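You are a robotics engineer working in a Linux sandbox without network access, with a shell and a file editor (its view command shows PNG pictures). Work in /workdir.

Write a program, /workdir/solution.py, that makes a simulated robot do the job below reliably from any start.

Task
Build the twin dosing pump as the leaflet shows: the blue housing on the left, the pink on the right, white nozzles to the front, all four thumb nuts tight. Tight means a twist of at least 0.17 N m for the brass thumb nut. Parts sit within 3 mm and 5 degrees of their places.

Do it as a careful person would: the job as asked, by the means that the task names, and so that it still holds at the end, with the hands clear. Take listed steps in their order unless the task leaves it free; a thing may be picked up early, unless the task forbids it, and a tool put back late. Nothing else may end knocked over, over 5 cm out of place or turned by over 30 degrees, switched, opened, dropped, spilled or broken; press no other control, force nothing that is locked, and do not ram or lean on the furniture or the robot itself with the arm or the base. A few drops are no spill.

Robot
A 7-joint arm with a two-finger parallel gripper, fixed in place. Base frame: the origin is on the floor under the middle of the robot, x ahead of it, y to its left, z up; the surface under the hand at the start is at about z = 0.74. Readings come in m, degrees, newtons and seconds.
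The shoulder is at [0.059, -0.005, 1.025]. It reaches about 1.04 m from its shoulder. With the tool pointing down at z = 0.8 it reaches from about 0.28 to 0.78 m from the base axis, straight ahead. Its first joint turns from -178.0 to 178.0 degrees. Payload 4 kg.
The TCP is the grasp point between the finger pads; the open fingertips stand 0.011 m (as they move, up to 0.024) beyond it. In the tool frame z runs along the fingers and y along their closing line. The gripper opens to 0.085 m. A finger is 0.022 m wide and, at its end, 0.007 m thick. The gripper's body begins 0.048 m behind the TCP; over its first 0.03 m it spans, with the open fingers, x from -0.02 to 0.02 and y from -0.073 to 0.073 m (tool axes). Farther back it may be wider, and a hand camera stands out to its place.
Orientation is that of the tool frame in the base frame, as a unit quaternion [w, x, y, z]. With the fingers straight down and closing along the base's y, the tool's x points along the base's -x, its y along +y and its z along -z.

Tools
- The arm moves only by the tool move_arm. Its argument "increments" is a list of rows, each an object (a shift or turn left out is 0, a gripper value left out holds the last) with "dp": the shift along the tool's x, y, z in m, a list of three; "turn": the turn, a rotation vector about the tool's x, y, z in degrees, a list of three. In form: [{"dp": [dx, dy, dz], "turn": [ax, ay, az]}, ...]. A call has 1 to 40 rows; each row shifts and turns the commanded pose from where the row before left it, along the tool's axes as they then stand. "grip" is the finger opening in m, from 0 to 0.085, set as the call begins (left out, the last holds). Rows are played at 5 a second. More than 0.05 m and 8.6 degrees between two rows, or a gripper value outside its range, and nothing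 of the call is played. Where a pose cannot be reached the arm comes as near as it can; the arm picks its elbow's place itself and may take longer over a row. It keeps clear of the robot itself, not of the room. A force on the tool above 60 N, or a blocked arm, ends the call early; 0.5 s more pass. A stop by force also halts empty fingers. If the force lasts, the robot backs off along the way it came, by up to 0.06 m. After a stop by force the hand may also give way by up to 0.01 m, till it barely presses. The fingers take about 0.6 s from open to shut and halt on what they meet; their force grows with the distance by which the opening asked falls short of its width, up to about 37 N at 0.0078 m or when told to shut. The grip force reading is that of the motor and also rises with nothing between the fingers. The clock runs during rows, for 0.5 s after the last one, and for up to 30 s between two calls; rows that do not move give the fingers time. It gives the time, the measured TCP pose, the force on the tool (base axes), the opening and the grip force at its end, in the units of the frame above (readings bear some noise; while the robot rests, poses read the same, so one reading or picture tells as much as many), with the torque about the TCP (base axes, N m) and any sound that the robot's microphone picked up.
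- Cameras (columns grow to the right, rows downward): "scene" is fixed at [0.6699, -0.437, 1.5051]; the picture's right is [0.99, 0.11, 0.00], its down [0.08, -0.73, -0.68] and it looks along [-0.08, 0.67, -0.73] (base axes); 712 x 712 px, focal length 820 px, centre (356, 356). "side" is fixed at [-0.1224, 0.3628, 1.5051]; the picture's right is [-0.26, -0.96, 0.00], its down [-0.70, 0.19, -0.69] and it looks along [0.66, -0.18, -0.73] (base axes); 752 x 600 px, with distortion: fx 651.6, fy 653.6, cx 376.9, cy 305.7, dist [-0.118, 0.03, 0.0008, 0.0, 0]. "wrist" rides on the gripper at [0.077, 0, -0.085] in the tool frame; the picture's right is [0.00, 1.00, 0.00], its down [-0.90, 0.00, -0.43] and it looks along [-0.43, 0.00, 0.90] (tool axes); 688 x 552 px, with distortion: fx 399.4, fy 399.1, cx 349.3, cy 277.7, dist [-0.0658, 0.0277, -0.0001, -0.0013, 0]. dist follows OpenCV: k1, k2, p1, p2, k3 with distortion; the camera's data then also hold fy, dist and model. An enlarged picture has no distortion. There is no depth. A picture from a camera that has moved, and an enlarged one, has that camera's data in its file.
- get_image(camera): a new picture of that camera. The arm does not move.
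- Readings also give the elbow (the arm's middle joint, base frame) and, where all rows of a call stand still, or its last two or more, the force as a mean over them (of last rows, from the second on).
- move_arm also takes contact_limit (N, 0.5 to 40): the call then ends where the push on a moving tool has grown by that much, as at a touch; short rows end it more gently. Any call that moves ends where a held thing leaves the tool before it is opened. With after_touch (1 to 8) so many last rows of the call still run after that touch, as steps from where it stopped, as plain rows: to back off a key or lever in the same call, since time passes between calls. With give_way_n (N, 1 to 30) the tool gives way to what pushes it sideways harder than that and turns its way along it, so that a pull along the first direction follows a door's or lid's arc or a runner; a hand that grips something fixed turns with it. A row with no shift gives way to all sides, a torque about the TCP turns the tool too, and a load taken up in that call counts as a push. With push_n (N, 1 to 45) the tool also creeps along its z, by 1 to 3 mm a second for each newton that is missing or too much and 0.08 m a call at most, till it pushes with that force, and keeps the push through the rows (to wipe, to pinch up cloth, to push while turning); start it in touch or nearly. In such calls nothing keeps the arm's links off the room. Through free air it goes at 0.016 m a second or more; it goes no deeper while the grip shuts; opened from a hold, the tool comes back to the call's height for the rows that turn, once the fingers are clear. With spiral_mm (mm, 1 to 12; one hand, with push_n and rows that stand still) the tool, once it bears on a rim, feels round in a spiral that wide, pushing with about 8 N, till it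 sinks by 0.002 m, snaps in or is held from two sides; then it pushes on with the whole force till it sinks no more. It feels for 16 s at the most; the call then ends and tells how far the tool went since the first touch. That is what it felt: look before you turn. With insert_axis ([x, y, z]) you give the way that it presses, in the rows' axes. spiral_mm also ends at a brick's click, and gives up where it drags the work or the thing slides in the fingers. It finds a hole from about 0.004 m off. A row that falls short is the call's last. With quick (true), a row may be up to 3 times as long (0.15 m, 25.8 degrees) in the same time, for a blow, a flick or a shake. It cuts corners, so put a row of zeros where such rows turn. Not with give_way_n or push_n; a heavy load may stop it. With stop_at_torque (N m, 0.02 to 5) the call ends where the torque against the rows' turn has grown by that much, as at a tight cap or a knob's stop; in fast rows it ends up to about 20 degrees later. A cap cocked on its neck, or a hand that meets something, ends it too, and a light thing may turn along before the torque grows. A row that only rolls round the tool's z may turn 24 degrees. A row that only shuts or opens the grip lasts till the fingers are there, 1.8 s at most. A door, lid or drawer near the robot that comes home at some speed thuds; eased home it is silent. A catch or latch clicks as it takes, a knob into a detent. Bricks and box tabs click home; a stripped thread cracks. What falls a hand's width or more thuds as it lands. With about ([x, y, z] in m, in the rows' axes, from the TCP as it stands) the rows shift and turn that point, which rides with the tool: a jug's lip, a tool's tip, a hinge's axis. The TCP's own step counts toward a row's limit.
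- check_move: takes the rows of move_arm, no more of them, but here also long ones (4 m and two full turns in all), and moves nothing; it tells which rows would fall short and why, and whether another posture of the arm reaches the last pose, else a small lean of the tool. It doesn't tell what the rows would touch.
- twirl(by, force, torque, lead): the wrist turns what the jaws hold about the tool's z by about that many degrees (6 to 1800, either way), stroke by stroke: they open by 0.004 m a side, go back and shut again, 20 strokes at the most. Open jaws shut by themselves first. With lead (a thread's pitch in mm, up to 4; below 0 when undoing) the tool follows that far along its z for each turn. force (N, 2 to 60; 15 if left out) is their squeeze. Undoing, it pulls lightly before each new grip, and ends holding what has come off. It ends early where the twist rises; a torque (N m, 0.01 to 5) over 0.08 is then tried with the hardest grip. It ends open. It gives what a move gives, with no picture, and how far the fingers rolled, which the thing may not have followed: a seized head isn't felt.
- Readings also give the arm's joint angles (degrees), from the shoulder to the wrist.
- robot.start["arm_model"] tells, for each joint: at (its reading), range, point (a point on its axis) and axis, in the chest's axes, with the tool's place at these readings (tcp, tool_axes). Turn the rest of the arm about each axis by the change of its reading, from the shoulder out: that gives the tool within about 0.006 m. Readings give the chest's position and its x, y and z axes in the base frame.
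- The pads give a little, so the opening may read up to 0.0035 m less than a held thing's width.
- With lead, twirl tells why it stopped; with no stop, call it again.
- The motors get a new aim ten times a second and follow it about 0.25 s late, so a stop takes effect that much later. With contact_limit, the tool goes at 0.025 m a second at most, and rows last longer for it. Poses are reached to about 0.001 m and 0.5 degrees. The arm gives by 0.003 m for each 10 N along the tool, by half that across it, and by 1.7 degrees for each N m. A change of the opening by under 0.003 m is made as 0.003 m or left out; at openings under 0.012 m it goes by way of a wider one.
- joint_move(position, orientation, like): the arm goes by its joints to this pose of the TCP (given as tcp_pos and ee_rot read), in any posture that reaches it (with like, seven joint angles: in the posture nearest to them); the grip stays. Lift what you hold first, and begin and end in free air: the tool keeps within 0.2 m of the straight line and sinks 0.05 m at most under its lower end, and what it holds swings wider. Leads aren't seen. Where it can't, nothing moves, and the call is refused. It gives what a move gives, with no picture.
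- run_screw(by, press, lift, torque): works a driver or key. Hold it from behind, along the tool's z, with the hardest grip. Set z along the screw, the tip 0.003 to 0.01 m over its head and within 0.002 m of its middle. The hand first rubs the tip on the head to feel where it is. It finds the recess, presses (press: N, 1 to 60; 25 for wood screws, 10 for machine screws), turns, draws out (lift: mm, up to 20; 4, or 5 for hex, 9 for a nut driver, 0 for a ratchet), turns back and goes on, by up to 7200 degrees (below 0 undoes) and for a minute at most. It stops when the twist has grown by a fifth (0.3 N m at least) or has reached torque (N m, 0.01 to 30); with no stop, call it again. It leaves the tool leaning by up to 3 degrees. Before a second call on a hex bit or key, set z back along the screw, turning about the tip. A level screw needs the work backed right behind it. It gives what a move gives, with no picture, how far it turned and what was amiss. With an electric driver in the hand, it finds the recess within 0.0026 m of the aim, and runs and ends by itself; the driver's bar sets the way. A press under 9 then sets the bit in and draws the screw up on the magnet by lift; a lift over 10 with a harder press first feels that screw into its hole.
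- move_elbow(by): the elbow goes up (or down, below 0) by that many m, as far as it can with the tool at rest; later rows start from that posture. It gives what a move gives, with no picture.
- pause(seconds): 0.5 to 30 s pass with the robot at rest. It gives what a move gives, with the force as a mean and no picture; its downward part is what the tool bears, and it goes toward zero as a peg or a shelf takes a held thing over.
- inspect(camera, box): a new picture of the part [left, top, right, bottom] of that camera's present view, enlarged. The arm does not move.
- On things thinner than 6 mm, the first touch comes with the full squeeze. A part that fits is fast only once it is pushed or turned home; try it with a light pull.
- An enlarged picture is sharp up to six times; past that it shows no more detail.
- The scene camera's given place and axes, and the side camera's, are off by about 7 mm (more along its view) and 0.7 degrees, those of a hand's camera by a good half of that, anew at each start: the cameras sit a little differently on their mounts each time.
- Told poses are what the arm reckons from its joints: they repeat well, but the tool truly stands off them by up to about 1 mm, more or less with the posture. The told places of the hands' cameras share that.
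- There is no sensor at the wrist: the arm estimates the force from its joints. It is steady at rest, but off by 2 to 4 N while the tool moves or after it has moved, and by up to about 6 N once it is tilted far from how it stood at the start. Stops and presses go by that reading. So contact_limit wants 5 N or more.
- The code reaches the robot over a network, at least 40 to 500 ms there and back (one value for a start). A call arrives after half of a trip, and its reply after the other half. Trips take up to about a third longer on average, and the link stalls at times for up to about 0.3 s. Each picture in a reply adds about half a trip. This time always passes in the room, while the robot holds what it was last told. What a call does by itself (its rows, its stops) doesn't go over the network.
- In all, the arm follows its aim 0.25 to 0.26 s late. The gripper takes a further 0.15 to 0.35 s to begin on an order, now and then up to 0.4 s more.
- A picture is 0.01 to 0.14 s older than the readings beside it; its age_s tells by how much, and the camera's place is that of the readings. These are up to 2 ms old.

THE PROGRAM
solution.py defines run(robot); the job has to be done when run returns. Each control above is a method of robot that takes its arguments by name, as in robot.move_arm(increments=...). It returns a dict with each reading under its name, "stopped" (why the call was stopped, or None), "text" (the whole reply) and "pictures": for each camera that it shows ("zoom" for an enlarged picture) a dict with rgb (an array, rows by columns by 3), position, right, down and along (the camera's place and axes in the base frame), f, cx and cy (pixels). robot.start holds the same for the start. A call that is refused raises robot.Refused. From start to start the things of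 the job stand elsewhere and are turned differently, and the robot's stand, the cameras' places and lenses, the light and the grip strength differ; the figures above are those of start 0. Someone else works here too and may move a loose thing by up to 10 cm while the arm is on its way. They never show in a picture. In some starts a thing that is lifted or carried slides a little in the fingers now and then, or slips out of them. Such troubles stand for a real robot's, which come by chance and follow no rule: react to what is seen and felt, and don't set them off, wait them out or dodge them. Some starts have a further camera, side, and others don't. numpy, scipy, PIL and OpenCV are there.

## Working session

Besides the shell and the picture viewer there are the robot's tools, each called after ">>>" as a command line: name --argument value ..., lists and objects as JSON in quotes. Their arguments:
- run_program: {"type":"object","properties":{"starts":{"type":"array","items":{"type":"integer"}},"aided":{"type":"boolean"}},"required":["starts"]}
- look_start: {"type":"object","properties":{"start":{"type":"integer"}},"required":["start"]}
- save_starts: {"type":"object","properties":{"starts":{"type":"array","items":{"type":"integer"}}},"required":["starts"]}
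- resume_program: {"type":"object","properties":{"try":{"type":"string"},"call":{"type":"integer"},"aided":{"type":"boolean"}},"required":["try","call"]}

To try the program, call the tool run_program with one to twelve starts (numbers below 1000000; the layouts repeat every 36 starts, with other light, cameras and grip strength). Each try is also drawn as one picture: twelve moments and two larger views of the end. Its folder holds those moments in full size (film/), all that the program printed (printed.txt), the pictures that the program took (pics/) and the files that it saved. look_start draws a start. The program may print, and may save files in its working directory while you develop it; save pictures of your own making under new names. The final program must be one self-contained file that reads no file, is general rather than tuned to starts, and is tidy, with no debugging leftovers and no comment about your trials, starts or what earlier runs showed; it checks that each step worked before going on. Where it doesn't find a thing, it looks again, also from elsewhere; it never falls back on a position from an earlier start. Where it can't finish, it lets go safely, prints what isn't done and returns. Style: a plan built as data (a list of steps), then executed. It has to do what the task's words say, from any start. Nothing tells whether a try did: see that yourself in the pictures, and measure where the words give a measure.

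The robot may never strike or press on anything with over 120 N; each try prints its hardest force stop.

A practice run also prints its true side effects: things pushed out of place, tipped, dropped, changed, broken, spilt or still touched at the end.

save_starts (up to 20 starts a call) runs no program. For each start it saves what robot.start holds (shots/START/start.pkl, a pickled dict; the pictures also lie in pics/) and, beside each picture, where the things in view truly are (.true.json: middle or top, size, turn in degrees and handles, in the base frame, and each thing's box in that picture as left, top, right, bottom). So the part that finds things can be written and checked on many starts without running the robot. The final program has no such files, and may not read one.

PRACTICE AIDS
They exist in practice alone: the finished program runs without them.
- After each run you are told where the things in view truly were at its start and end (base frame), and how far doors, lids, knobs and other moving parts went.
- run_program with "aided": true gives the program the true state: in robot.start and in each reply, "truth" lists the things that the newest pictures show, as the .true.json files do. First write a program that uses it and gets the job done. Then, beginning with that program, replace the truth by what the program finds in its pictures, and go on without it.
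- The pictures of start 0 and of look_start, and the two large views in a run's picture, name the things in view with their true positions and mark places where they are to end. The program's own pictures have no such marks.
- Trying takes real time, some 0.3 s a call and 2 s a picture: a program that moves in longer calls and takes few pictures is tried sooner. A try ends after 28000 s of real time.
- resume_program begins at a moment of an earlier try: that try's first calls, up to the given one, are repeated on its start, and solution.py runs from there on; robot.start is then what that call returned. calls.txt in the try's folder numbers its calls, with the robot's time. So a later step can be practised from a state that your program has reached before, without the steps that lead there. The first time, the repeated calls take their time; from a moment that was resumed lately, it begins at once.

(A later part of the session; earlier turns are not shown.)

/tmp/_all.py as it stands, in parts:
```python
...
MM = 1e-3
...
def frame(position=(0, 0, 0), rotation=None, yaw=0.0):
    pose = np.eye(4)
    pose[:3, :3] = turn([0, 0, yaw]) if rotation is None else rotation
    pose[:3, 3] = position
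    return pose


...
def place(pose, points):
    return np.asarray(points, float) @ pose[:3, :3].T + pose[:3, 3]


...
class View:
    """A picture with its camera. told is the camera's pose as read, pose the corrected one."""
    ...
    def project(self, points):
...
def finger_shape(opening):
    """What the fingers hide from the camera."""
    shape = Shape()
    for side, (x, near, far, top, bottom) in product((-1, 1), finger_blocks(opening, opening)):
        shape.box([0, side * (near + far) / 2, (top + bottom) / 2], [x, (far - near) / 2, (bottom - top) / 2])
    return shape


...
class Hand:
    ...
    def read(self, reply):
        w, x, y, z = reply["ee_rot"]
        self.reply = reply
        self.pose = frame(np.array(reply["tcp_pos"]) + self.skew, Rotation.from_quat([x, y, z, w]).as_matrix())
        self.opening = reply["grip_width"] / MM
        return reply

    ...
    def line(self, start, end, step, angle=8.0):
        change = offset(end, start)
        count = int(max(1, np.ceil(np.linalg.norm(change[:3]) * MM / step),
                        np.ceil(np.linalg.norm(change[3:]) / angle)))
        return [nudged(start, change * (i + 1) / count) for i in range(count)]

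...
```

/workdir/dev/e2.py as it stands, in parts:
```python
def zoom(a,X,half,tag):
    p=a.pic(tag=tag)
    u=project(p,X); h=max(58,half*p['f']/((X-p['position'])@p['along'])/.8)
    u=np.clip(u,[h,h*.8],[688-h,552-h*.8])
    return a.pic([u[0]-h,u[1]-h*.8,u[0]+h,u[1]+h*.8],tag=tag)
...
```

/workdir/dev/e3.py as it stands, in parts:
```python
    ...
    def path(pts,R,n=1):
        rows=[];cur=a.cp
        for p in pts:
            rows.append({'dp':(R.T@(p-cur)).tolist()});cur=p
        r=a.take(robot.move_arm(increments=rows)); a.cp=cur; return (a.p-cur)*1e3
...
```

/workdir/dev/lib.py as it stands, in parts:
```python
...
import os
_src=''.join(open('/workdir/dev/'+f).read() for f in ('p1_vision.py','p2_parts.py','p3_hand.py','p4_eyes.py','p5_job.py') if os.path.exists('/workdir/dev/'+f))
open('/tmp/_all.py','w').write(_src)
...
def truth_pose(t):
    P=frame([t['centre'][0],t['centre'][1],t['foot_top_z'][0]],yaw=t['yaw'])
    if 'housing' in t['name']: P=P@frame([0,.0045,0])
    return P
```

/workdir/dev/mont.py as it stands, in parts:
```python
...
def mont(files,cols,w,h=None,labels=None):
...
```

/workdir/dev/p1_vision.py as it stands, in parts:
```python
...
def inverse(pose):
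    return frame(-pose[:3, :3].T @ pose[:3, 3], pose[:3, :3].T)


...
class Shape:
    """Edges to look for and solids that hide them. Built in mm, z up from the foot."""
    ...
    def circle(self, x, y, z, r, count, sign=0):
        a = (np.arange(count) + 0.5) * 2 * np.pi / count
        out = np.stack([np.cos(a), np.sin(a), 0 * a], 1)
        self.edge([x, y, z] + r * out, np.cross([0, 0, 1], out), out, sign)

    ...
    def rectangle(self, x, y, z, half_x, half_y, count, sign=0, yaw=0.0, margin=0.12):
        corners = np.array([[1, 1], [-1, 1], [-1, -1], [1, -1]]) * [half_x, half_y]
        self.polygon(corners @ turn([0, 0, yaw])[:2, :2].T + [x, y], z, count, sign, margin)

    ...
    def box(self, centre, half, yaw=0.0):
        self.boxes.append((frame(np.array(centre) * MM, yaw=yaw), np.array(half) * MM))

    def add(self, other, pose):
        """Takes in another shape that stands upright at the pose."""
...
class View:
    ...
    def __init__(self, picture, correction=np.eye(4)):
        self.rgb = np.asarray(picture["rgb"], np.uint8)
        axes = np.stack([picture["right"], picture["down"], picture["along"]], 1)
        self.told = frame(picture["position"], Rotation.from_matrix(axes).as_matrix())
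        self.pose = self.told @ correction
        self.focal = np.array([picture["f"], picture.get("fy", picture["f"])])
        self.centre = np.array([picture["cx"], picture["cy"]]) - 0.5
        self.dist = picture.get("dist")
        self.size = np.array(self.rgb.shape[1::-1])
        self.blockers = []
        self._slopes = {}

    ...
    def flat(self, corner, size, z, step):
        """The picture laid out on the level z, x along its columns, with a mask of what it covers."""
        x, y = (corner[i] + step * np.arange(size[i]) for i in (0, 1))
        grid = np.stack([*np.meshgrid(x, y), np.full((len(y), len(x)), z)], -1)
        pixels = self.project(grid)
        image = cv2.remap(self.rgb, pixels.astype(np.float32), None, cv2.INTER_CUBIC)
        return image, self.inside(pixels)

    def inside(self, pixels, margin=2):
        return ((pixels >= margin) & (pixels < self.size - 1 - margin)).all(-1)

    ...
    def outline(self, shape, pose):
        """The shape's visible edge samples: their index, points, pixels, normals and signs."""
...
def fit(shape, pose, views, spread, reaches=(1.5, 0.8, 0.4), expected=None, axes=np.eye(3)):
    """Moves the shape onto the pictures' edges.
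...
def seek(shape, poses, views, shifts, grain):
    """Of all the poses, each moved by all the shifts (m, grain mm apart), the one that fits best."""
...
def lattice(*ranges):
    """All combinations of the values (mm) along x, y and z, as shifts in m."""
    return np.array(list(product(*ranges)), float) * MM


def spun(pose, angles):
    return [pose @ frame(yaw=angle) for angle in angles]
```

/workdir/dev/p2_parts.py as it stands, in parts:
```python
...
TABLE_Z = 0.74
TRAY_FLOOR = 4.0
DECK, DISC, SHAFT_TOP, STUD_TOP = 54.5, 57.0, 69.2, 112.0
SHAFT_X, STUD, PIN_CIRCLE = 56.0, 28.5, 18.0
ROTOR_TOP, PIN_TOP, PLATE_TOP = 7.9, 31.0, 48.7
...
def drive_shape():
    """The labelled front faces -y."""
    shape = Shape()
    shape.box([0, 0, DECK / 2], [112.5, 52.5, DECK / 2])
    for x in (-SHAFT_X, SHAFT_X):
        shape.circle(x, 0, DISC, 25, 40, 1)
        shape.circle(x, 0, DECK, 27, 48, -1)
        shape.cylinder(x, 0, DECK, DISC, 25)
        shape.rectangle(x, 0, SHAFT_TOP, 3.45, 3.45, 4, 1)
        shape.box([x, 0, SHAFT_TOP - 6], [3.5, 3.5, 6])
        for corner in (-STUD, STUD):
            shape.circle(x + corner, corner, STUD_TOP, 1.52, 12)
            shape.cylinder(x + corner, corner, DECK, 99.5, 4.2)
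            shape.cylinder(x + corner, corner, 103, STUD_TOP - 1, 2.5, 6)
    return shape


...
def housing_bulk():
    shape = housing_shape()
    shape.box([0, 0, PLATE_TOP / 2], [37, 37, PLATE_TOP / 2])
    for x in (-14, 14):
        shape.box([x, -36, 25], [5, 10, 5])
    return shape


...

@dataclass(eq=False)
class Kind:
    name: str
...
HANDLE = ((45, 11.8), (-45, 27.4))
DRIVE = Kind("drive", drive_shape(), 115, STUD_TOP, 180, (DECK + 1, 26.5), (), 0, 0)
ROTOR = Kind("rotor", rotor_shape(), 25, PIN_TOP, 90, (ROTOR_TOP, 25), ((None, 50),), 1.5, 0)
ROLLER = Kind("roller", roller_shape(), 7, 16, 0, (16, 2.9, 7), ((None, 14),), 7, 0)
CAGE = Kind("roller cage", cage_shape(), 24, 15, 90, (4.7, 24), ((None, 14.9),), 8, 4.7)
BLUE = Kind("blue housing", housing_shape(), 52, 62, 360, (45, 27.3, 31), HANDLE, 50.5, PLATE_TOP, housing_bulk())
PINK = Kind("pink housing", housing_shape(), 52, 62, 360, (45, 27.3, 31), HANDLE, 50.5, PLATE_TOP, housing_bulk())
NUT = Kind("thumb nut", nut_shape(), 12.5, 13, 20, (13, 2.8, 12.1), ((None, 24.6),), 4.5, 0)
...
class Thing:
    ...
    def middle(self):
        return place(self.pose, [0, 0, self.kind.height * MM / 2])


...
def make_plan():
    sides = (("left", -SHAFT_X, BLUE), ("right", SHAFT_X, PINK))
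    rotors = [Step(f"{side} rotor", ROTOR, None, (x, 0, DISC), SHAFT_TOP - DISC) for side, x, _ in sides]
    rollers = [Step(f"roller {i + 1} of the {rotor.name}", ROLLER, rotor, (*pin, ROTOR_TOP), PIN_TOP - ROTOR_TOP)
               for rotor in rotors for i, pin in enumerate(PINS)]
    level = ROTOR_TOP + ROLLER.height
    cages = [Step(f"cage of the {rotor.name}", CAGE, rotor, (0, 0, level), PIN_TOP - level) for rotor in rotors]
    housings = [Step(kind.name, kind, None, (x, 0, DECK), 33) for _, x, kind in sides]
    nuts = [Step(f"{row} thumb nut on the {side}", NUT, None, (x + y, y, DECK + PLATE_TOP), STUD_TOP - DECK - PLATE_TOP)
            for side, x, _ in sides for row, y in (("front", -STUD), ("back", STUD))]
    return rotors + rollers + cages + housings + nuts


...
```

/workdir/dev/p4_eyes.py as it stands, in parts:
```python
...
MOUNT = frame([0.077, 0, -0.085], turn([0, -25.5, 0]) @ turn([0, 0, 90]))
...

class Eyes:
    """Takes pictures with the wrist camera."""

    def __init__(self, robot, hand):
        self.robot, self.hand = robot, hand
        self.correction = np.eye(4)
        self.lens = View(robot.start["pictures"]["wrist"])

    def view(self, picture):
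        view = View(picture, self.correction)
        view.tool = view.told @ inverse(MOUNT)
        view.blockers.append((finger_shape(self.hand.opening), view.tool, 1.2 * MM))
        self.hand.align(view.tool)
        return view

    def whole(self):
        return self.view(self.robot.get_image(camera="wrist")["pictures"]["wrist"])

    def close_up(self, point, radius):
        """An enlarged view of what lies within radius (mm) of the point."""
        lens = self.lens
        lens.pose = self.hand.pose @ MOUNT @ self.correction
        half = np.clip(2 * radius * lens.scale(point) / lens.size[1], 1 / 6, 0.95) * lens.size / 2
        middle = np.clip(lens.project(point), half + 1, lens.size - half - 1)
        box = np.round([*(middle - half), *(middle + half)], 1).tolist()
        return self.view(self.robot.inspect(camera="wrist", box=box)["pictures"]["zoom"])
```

View /workdir/dev/m1.png

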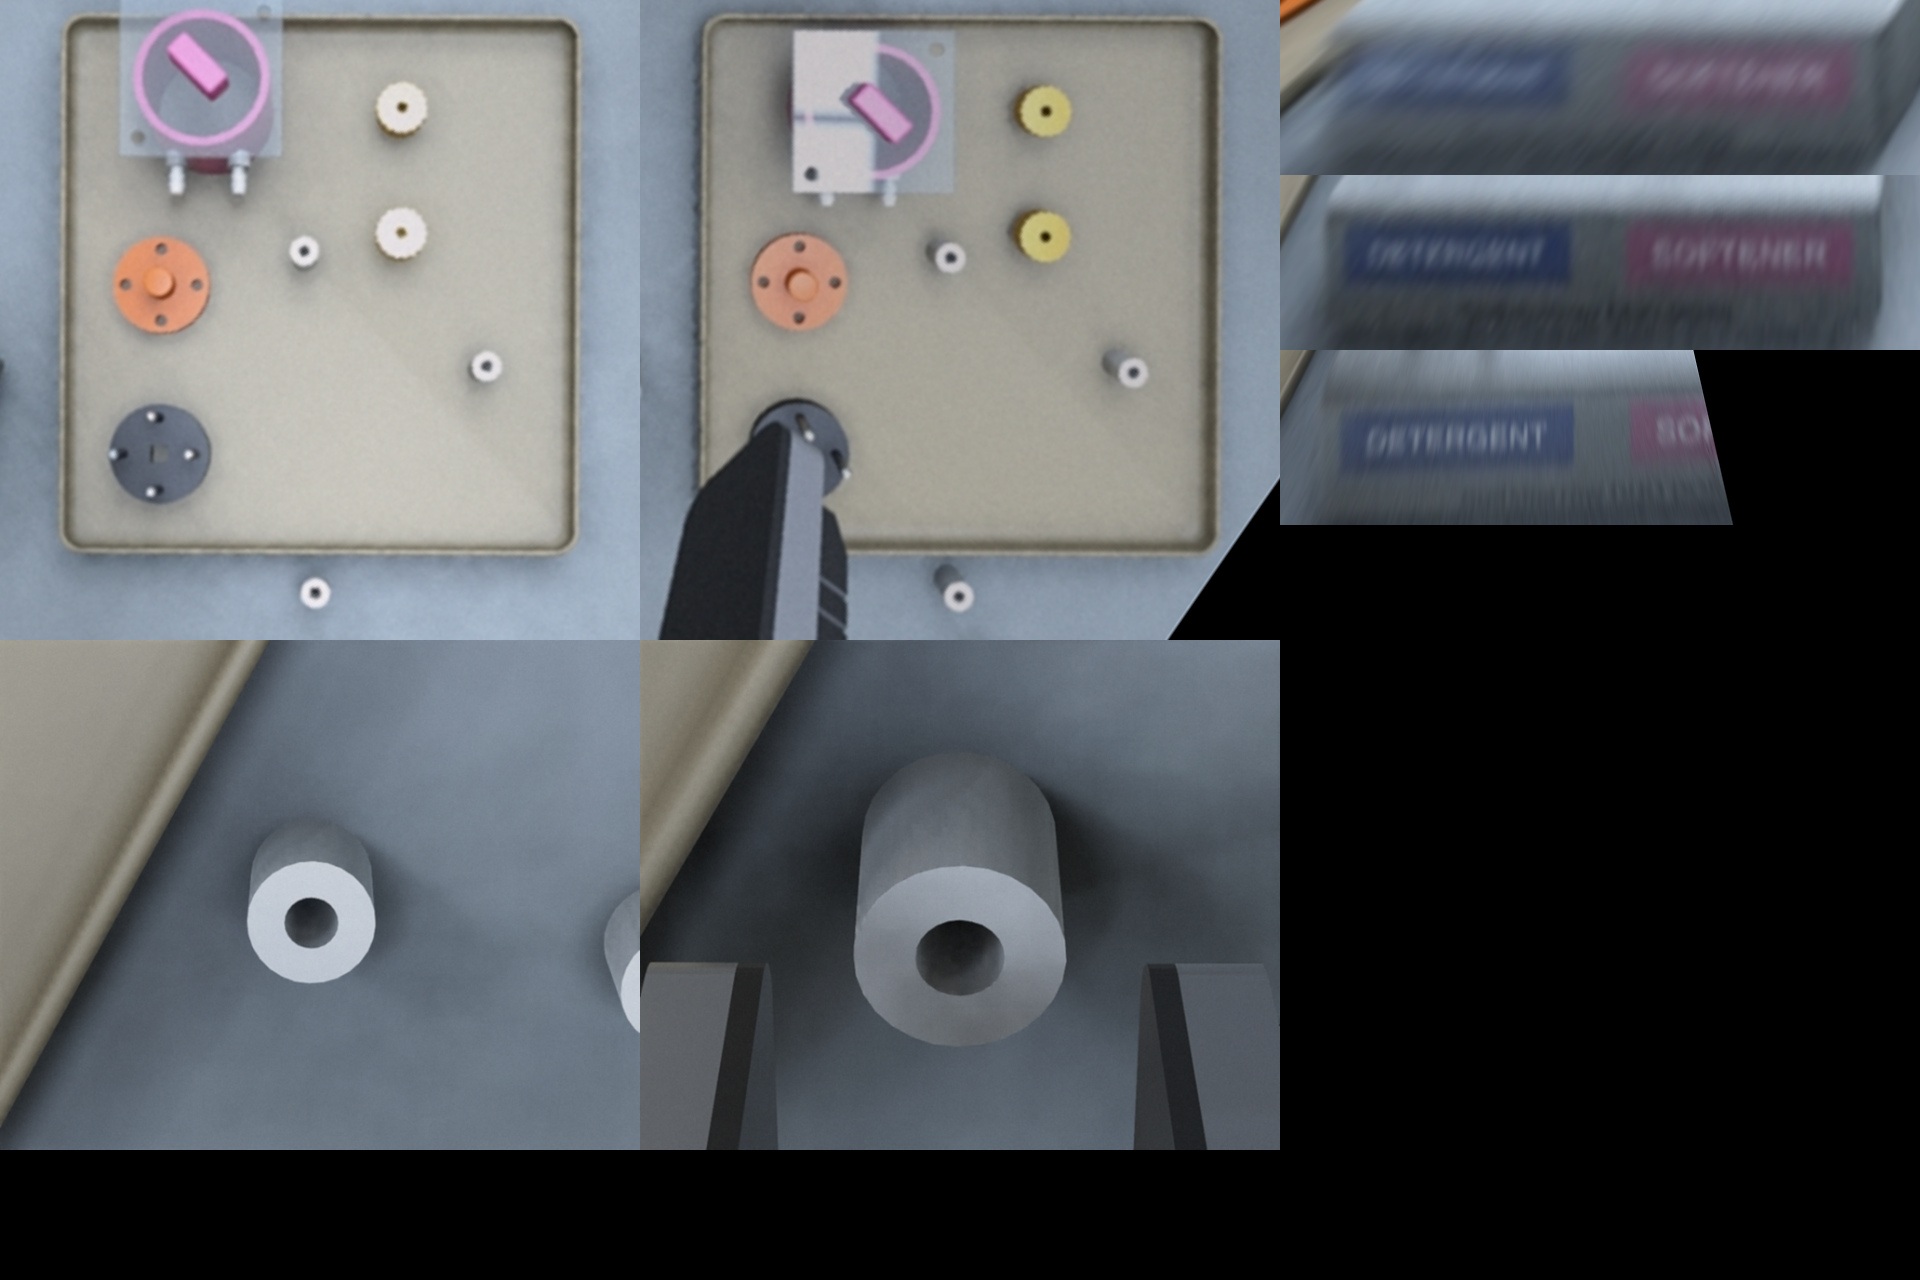

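```bash
cd /workdir/dev
python3 - <<'E'
exec(open('/workdir/dev/lib.py').read())
import glob
corr,D=pickle.load(open('cal31.pkl','rb'))
def rect(v,P,xr,yr,st,ax=(0,1)):
    X,Y=np.meshgrid(np.arange(*xr,st),np.arange(*yr,st)[::-1]); G=np.zeros(X.shape+(3,)); G[...,ax[0]]=X; G[...,ax[1]]=Y
    im=cv2.remap(v.rgb,v.project(place(P,G*MM)).astype(np.float32),None,cv2.INTER_CUBIC)[:,:,::-1].copy()
    for x in range(-30,31,10): cv2.line(im,(int((x-xr[0])/st),0),(int((x-xr[0])/st),999),(0,255,0),1)
    for y in range(-60,-20,10): cv2.line(im,(0,int((yr[1]-y)/st)),(999,int((yr[1]-y)/st)),(0,255,0),1)
    return im
L=pickle.load(open('/workdir/runs/017_start31/log.pkl','rb'))
H=frame([.4130,-.1723,.7931],yaw=-107.5)
def load(f):
    p=json.load(open(f[:-3]+'json')); p['rgb']=cv2.imread(f)[:,:,::-1]; return View(p,corr)
z=sorted(glob.glob('/workdir/runs/016_start31/pics/*zoom.png'))
V=[(View(L[2][2],corr),H),(View(L[24][2],corr),H),(load(z[12]),frame([.5282,.0085,.7441],yaw=-87.6))]
ims=[rect(v,P@frame([0,0,h*MM]),(-32,32),(-65,-22),.1) for h in (22,28) for v,P in V]
cv2.imwrite('m1.png',mont(ims,3,640,430))
E
```

```text
(no output)
```

View /workdir/dev/m1.png

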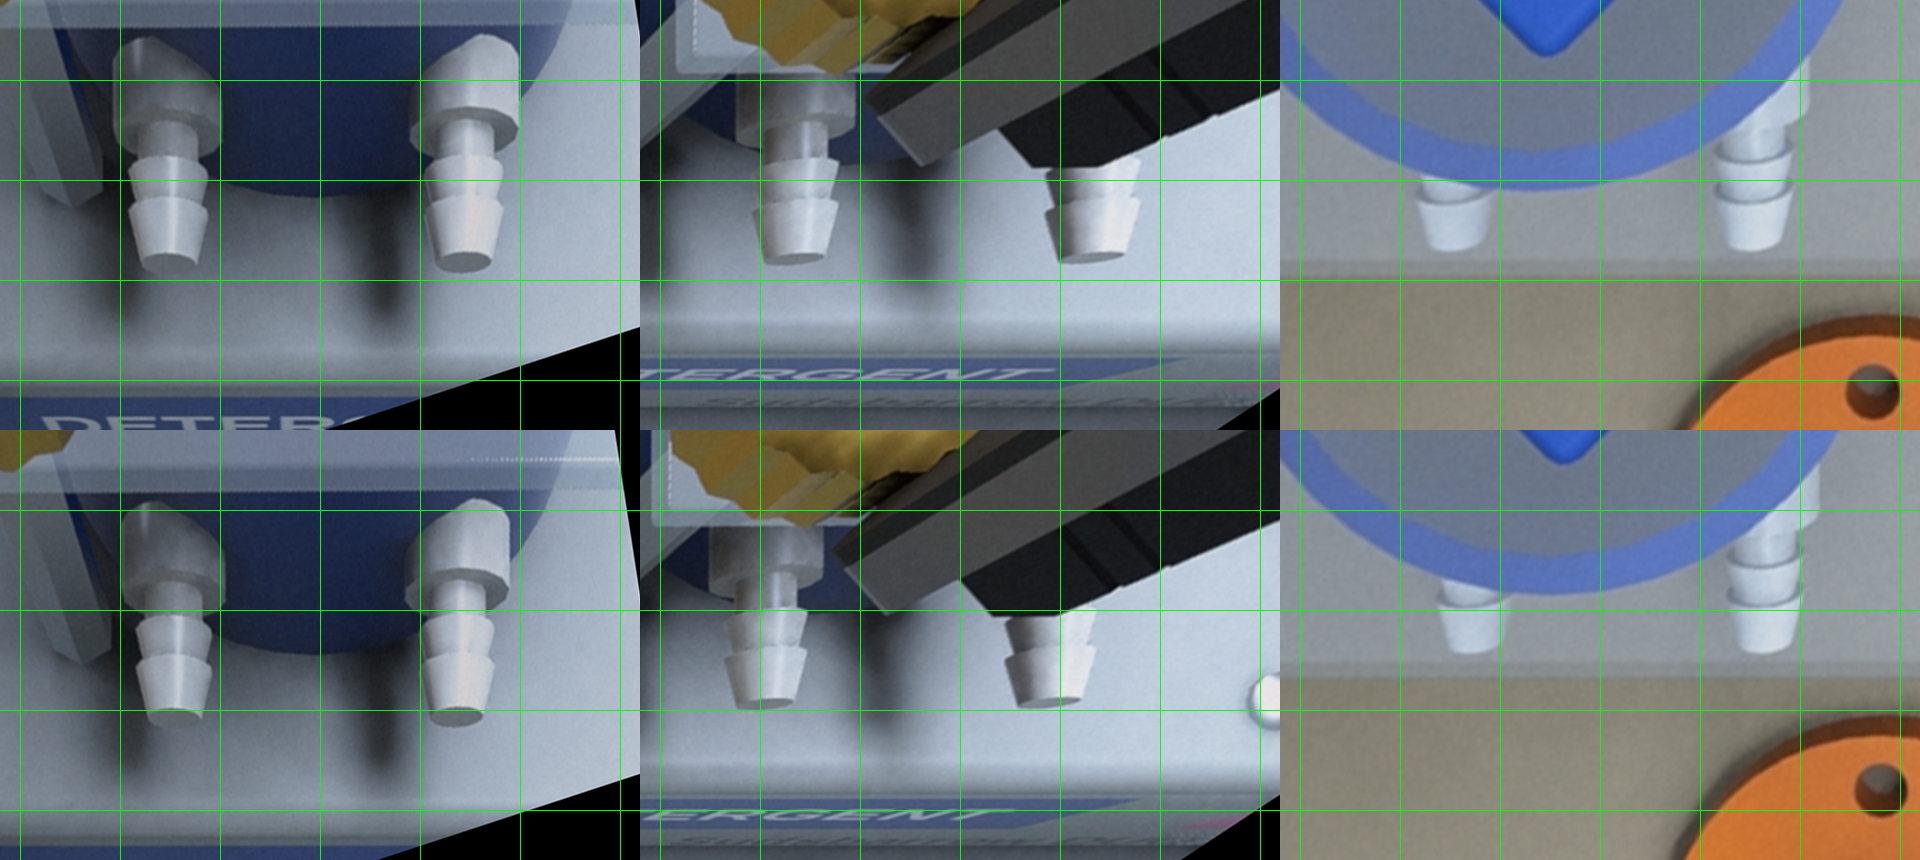

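```bash
cd /workdir/dev; python3 - <<'E'
s=open('p2_parts.py').read()
s=s.replace("DECK, DISC, SHAFT_TOP, STUD_TOP = 54.5, 57.0, 69.2, 112.0","DECK, DISC, SHAFT_TOP, THREAD, STUD_TOP = 53.0, 57.0, 69.2, 108.2, 112.0")
s=s.replace("shape.circle(x, 0, DECK, 27, 48, -1)","shape.circle(x, 0, 54.5, 27, 48, -1)")
s=s.replace("(DECK + 1, 26.5)","(54.5, 27)")
s=s.replace("shape.box([x, -36, 25], [5, 10, 5])","shape.box([x, -37, 13], [5, 10, 13])").replace("for x in (-14, 14):","for x in (-15, 15):")
s=s.replace("STUD_TOP - DECK - PLATE_TOP)","STUD_TOP - DECK - PLATE_TOP)")
s=s.replace('''@dataclass(eq=False)
class Kind:''','''def tray_shape():
    shape = Shape()
    shape.rectangle(0, 0, 10.5, *TRAY, 24, margin=0.06)
    for side in (-1, 1):
        shape.box([side * (TRAY[0] - 2), 0, 6], [2, TRAY[1], 6])
        shape.box([0, side * (TRAY[1] - 2), 6], [TRAY[0], 2, 6])
    return shape


@dataclass(eq=False)
class Kind:''')
s=s.replace("TRAY_FLOOR = 4.0\n","TRAY, TRAY_FLOOR = (130.0, 135.0), 4.0\n")
open('p2_parts.py','w').write(s)
s=open('p1_vision.py').read()
s=s.replace('''    def inside(self, pixels''','''    def colour(self, points):
        """The mean colour at the points, as logarithms."""
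        pixels = self.project(points).astype(np.float32)
        return np.log(cv2.remap(self.rgb, pixels[None], None, cv2.INTER_LINEAR)[0].mean(0) + 8.0)

    def inside(self, pixels''')
s+='''

class Layout:
    """The edges of some views, laid out on the level z. Their directions are kept as doubled angles."""

    def __init__(self, views, middle, half, z, step):
        self.corner, self.z, self.step = np.asarray(middle[:2]) - half, z, step
        count = int(2 * half / step)
        total, cover = np.zeros((count, count), np.complex64), np.zeros((count, count), np.float32)
        for view in views:
            image, seen = view.flat(self.corner, (count, count), z, step)
            smooth = cv2.GaussianBlur(np.sqrt(image.astype(np.float32) + 8) * 16, (0, 0), 0.8)
            slope = cv2.Sobel(smooth, cv2.CV_32F, 1, 0) + 1j * cv2.Sobel(smooth, cv2.CV_32F, 0, 1)
            field = (slope * slope).mean(2)
            total += field / (np.abs(field) + 600) * seen
            cover += seen
        self.field = total / np.maximum(cover, 1)

    def response(self, points, normals):
        """How well an outline (complex points about its middle, and their normals) fits at each place."""
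        half = int(np.abs(points).max() / self.step) + 2
        kernel = np.zeros((2 * half + 1, 2 * half + 1), np.complex64)
        x, y = (np.round(part / self.step).astype(int) + half for part in (points.real, points.imag))
        np.add.at(kernel, (y, x), normals ** 2 / len(points))
        return sum(cv2.filter2D(part(self.field), -1, part(kernel), borderType=cv2.BORDER_CONSTANT)
                   for part in (np.real, np.imag))

    def peaks(self, response, apart, least, count):
        """The best places in a response: their x and y, and their index in it."""
        size = 2 * int(apart / self.step) + 1
        rows, columns = np.nonzero((response == cv2.dilate(response, np.ones((size, size)))) & (response > least))
        best = np.argsort(-response[rows, columns])[:count]
        return [(self.corner + self.step * np.array([columns[i], rows[i]]), (rows[i], columns[i])) for i in best]
'''
open('p1_vision.py','w').write(s)
s=open('p4_eyes.py').read()
s=s.replace('''class Eyes:''','''def ring_places(view, level, radii, count):
    """Where the view shows circles of these radii (mm) on that level, the best first."""
    eye, along = view.pose[:3, 3], view.pose[:3, 2]
    if view.layout is None:
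        distance = (TABLE_Z - eye[2]) / along[2]
        view.layout = Layout([view], eye + distance * along, 1.1 * distance, TABLE_Z, distance / 380)
    gain = (eye[2] - TABLE_Z) / (eye[2] - level)
    normals = np.tile(np.exp(2j * np.pi * np.arange(90) / 90), len(radii))
    response = view.layout.response(np.repeat(radii, 90) * MM * gain * normals, normals)
    return [eye[:2] + (xy - eye[:2]) / gain for xy, _ in view.layout.peaks(response, 8 * MM, 0.22, count)]


def settle(kind, poses, view):
    """Fits a thing that stands close to one of the poses."""
    start = seek(kind.shape, poses, [view], lattice((-1.5, 0, 1.5), (-1.5, 0, 1.5), [0]), 1.5)
    return fit(kind.shape, start, [view], (3, 3, 3, 0.2, 0.2, 5), (3, 1.5, 0.8))


def detect(view, kind):
    """The things of that kind that the view shows standing on the table or in a tray."""
    z, things = TABLE_Z + TRAY_FLOOR * MM / 2, []
    for xy in ring_places(view, z + kind.rings[0] * MM, kind.rings[1:], 14 if kind.radius < 20 else 4):
        angles = np.arange(0, min(kind.period, 180) or 1, 4)
        found = settle(kind, spun(frame([*xy, z]), angles), view)
        things.append((found, view.colour(place(found.pose, np.array(kind.patch) * MM))))
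    return things


class Eyes:''')
open('p4_eyes.py','w').write(s)
s=open('p1_vision.py').read()
s=s.replace("        self.blockers = []\n","        self.blockers, self.layout = [], None\n")
open('p1_vision.py','w').write(s)
E
cat > t_det.py <<'E'
exec(open('/workdir/dev/lib.py').read())
ring=lambda r,z:[[r*np.cos(a),r*np.sin(a),z] for a in np.arange(8)*np.pi/4+np.pi/8]
ROLLER.patch=ring(5,16); NUT.patch=ring(7,13); ROTOR.patch=ring(11,7.9); CAGE.patch=ring(12,4.7); BLUE.patch=PINK.patch=ring(3,62)
names={ROLLER:'roller',NUT:'brass thumb nut',ROTOR:'rotor',CAGE:'roller cage',BLUE:'pump housing'}
R=[]
def one(tag,v,truth):
    v.blockers=[(finger_shape(85),v.told@inverse(MOUNT),.0012)]
    t0=time.time()
    for k,n in names.items():
        T=[(t,truth_pose(t)) for t in truth if t['name'].endswith(n)]
        got=set()
        for f,c in detect(v,k):
            d=[np.linalg.norm((P-f.pose)[:2,3]) for t,P in T]
            j=int(np.argmin(d)) if d else -1
            ok=bool(d) and d[j]<.012
            if ok: got.add(j)
            R.append(dict(tag=tag,kind=k.name,ok=ok,name=T[j][0]['name'] if ok else '',share=f.share,count=f.count,c=c,px=v.project(f.pose[:3,3]),z=f.pose[2,3],pose=f.pose))
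        for j,(t,P) in enumerate(T):
            n_=len(v.outline(k.shape,P)[0]); full=len(np.vstack(k.shape.edges))
            if j not in got and n_>0.6*full: print('MISS',tag,t['name'],n_,full,v.project(P[:3,3]))
    return time.time()-t0
for s in range(36):
    st=pickle.load(open(f'/workdir/shots/{s}/start.pkl','rb'))
    tr=[]
    for c in ('wrist','scene','side'):
        f=f'/workdir/shots/{s}/pics/000_{c}.true.json'
        if os.path.exists(f):
            j=json.load(open(f)); j=j if isinstance(j,list) else j['things']
            tr+=[t for t in j if not any(u['centre']==t['centre'] for u in tr)]
    t=one(s,View(st['pictures']['wrist']),tr)
print(t)
for s in (4,31):
    corr,D=pickle.load(open(f'cal{s}.pkl','rb')); d=pickle.load(open(f'/workdir/runs/011_start{s}/log.pkl','rb'))
    for i,l in enumerate(d['log'][:10]): one((s,i),View(l['pic'],corr),d['start']['truth'])
pickle.dump(R,open('det.pkl','wb'))
E
head -c 600 ../shots/0/pics/000_wrist.true.json; echo; time python3 t_det.py
```

```text
{"time_s": 0.0, "things": [{"name": "pump drive", "centre": [0.572, 0.247, 0.796], "size": [0.225, 0.105, 0.112], "yaw": -135.0, "tilt": 0, "foot_top_z": [0.74, 0.852], "box": [339, 100, 559, 326]}, {"name": "rotor", "centre": [0.414, 0.315, 0.759], "size": [0.05, 0.05, 0.031], "yaw": -45.0, "tilt": 0, "foot_top_z": [0.744, 0.775], "box": [506, 20, 568, 82]}, {"name": "roller", "centre": [0.277, 0.316, 0.748], "size": [0.014, 0.014, 0.016], "yaw": 174.0, "tilt": 0, "foot_top_z": [0.74, 0.756]}, {"name": "roller", "centre": [0.27, 0.44, 0.752], "size": [0.014, 0.014, 0.016], "yaw": -44.0, "tilt
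MISS 15 roller 94 96 [ 43.81 376.97]
MISS 15 roller 94 96 [ 41.26 399.9 ]
MISS 22 blue pump housing 150 220 [493.59 308.  ]
1.246016502380371
MISS (31, 5) blue pump housing 220 220 [451.21 161.06]
real	1m2.387s
user	1m0.699s
sys	0m1.394s
```

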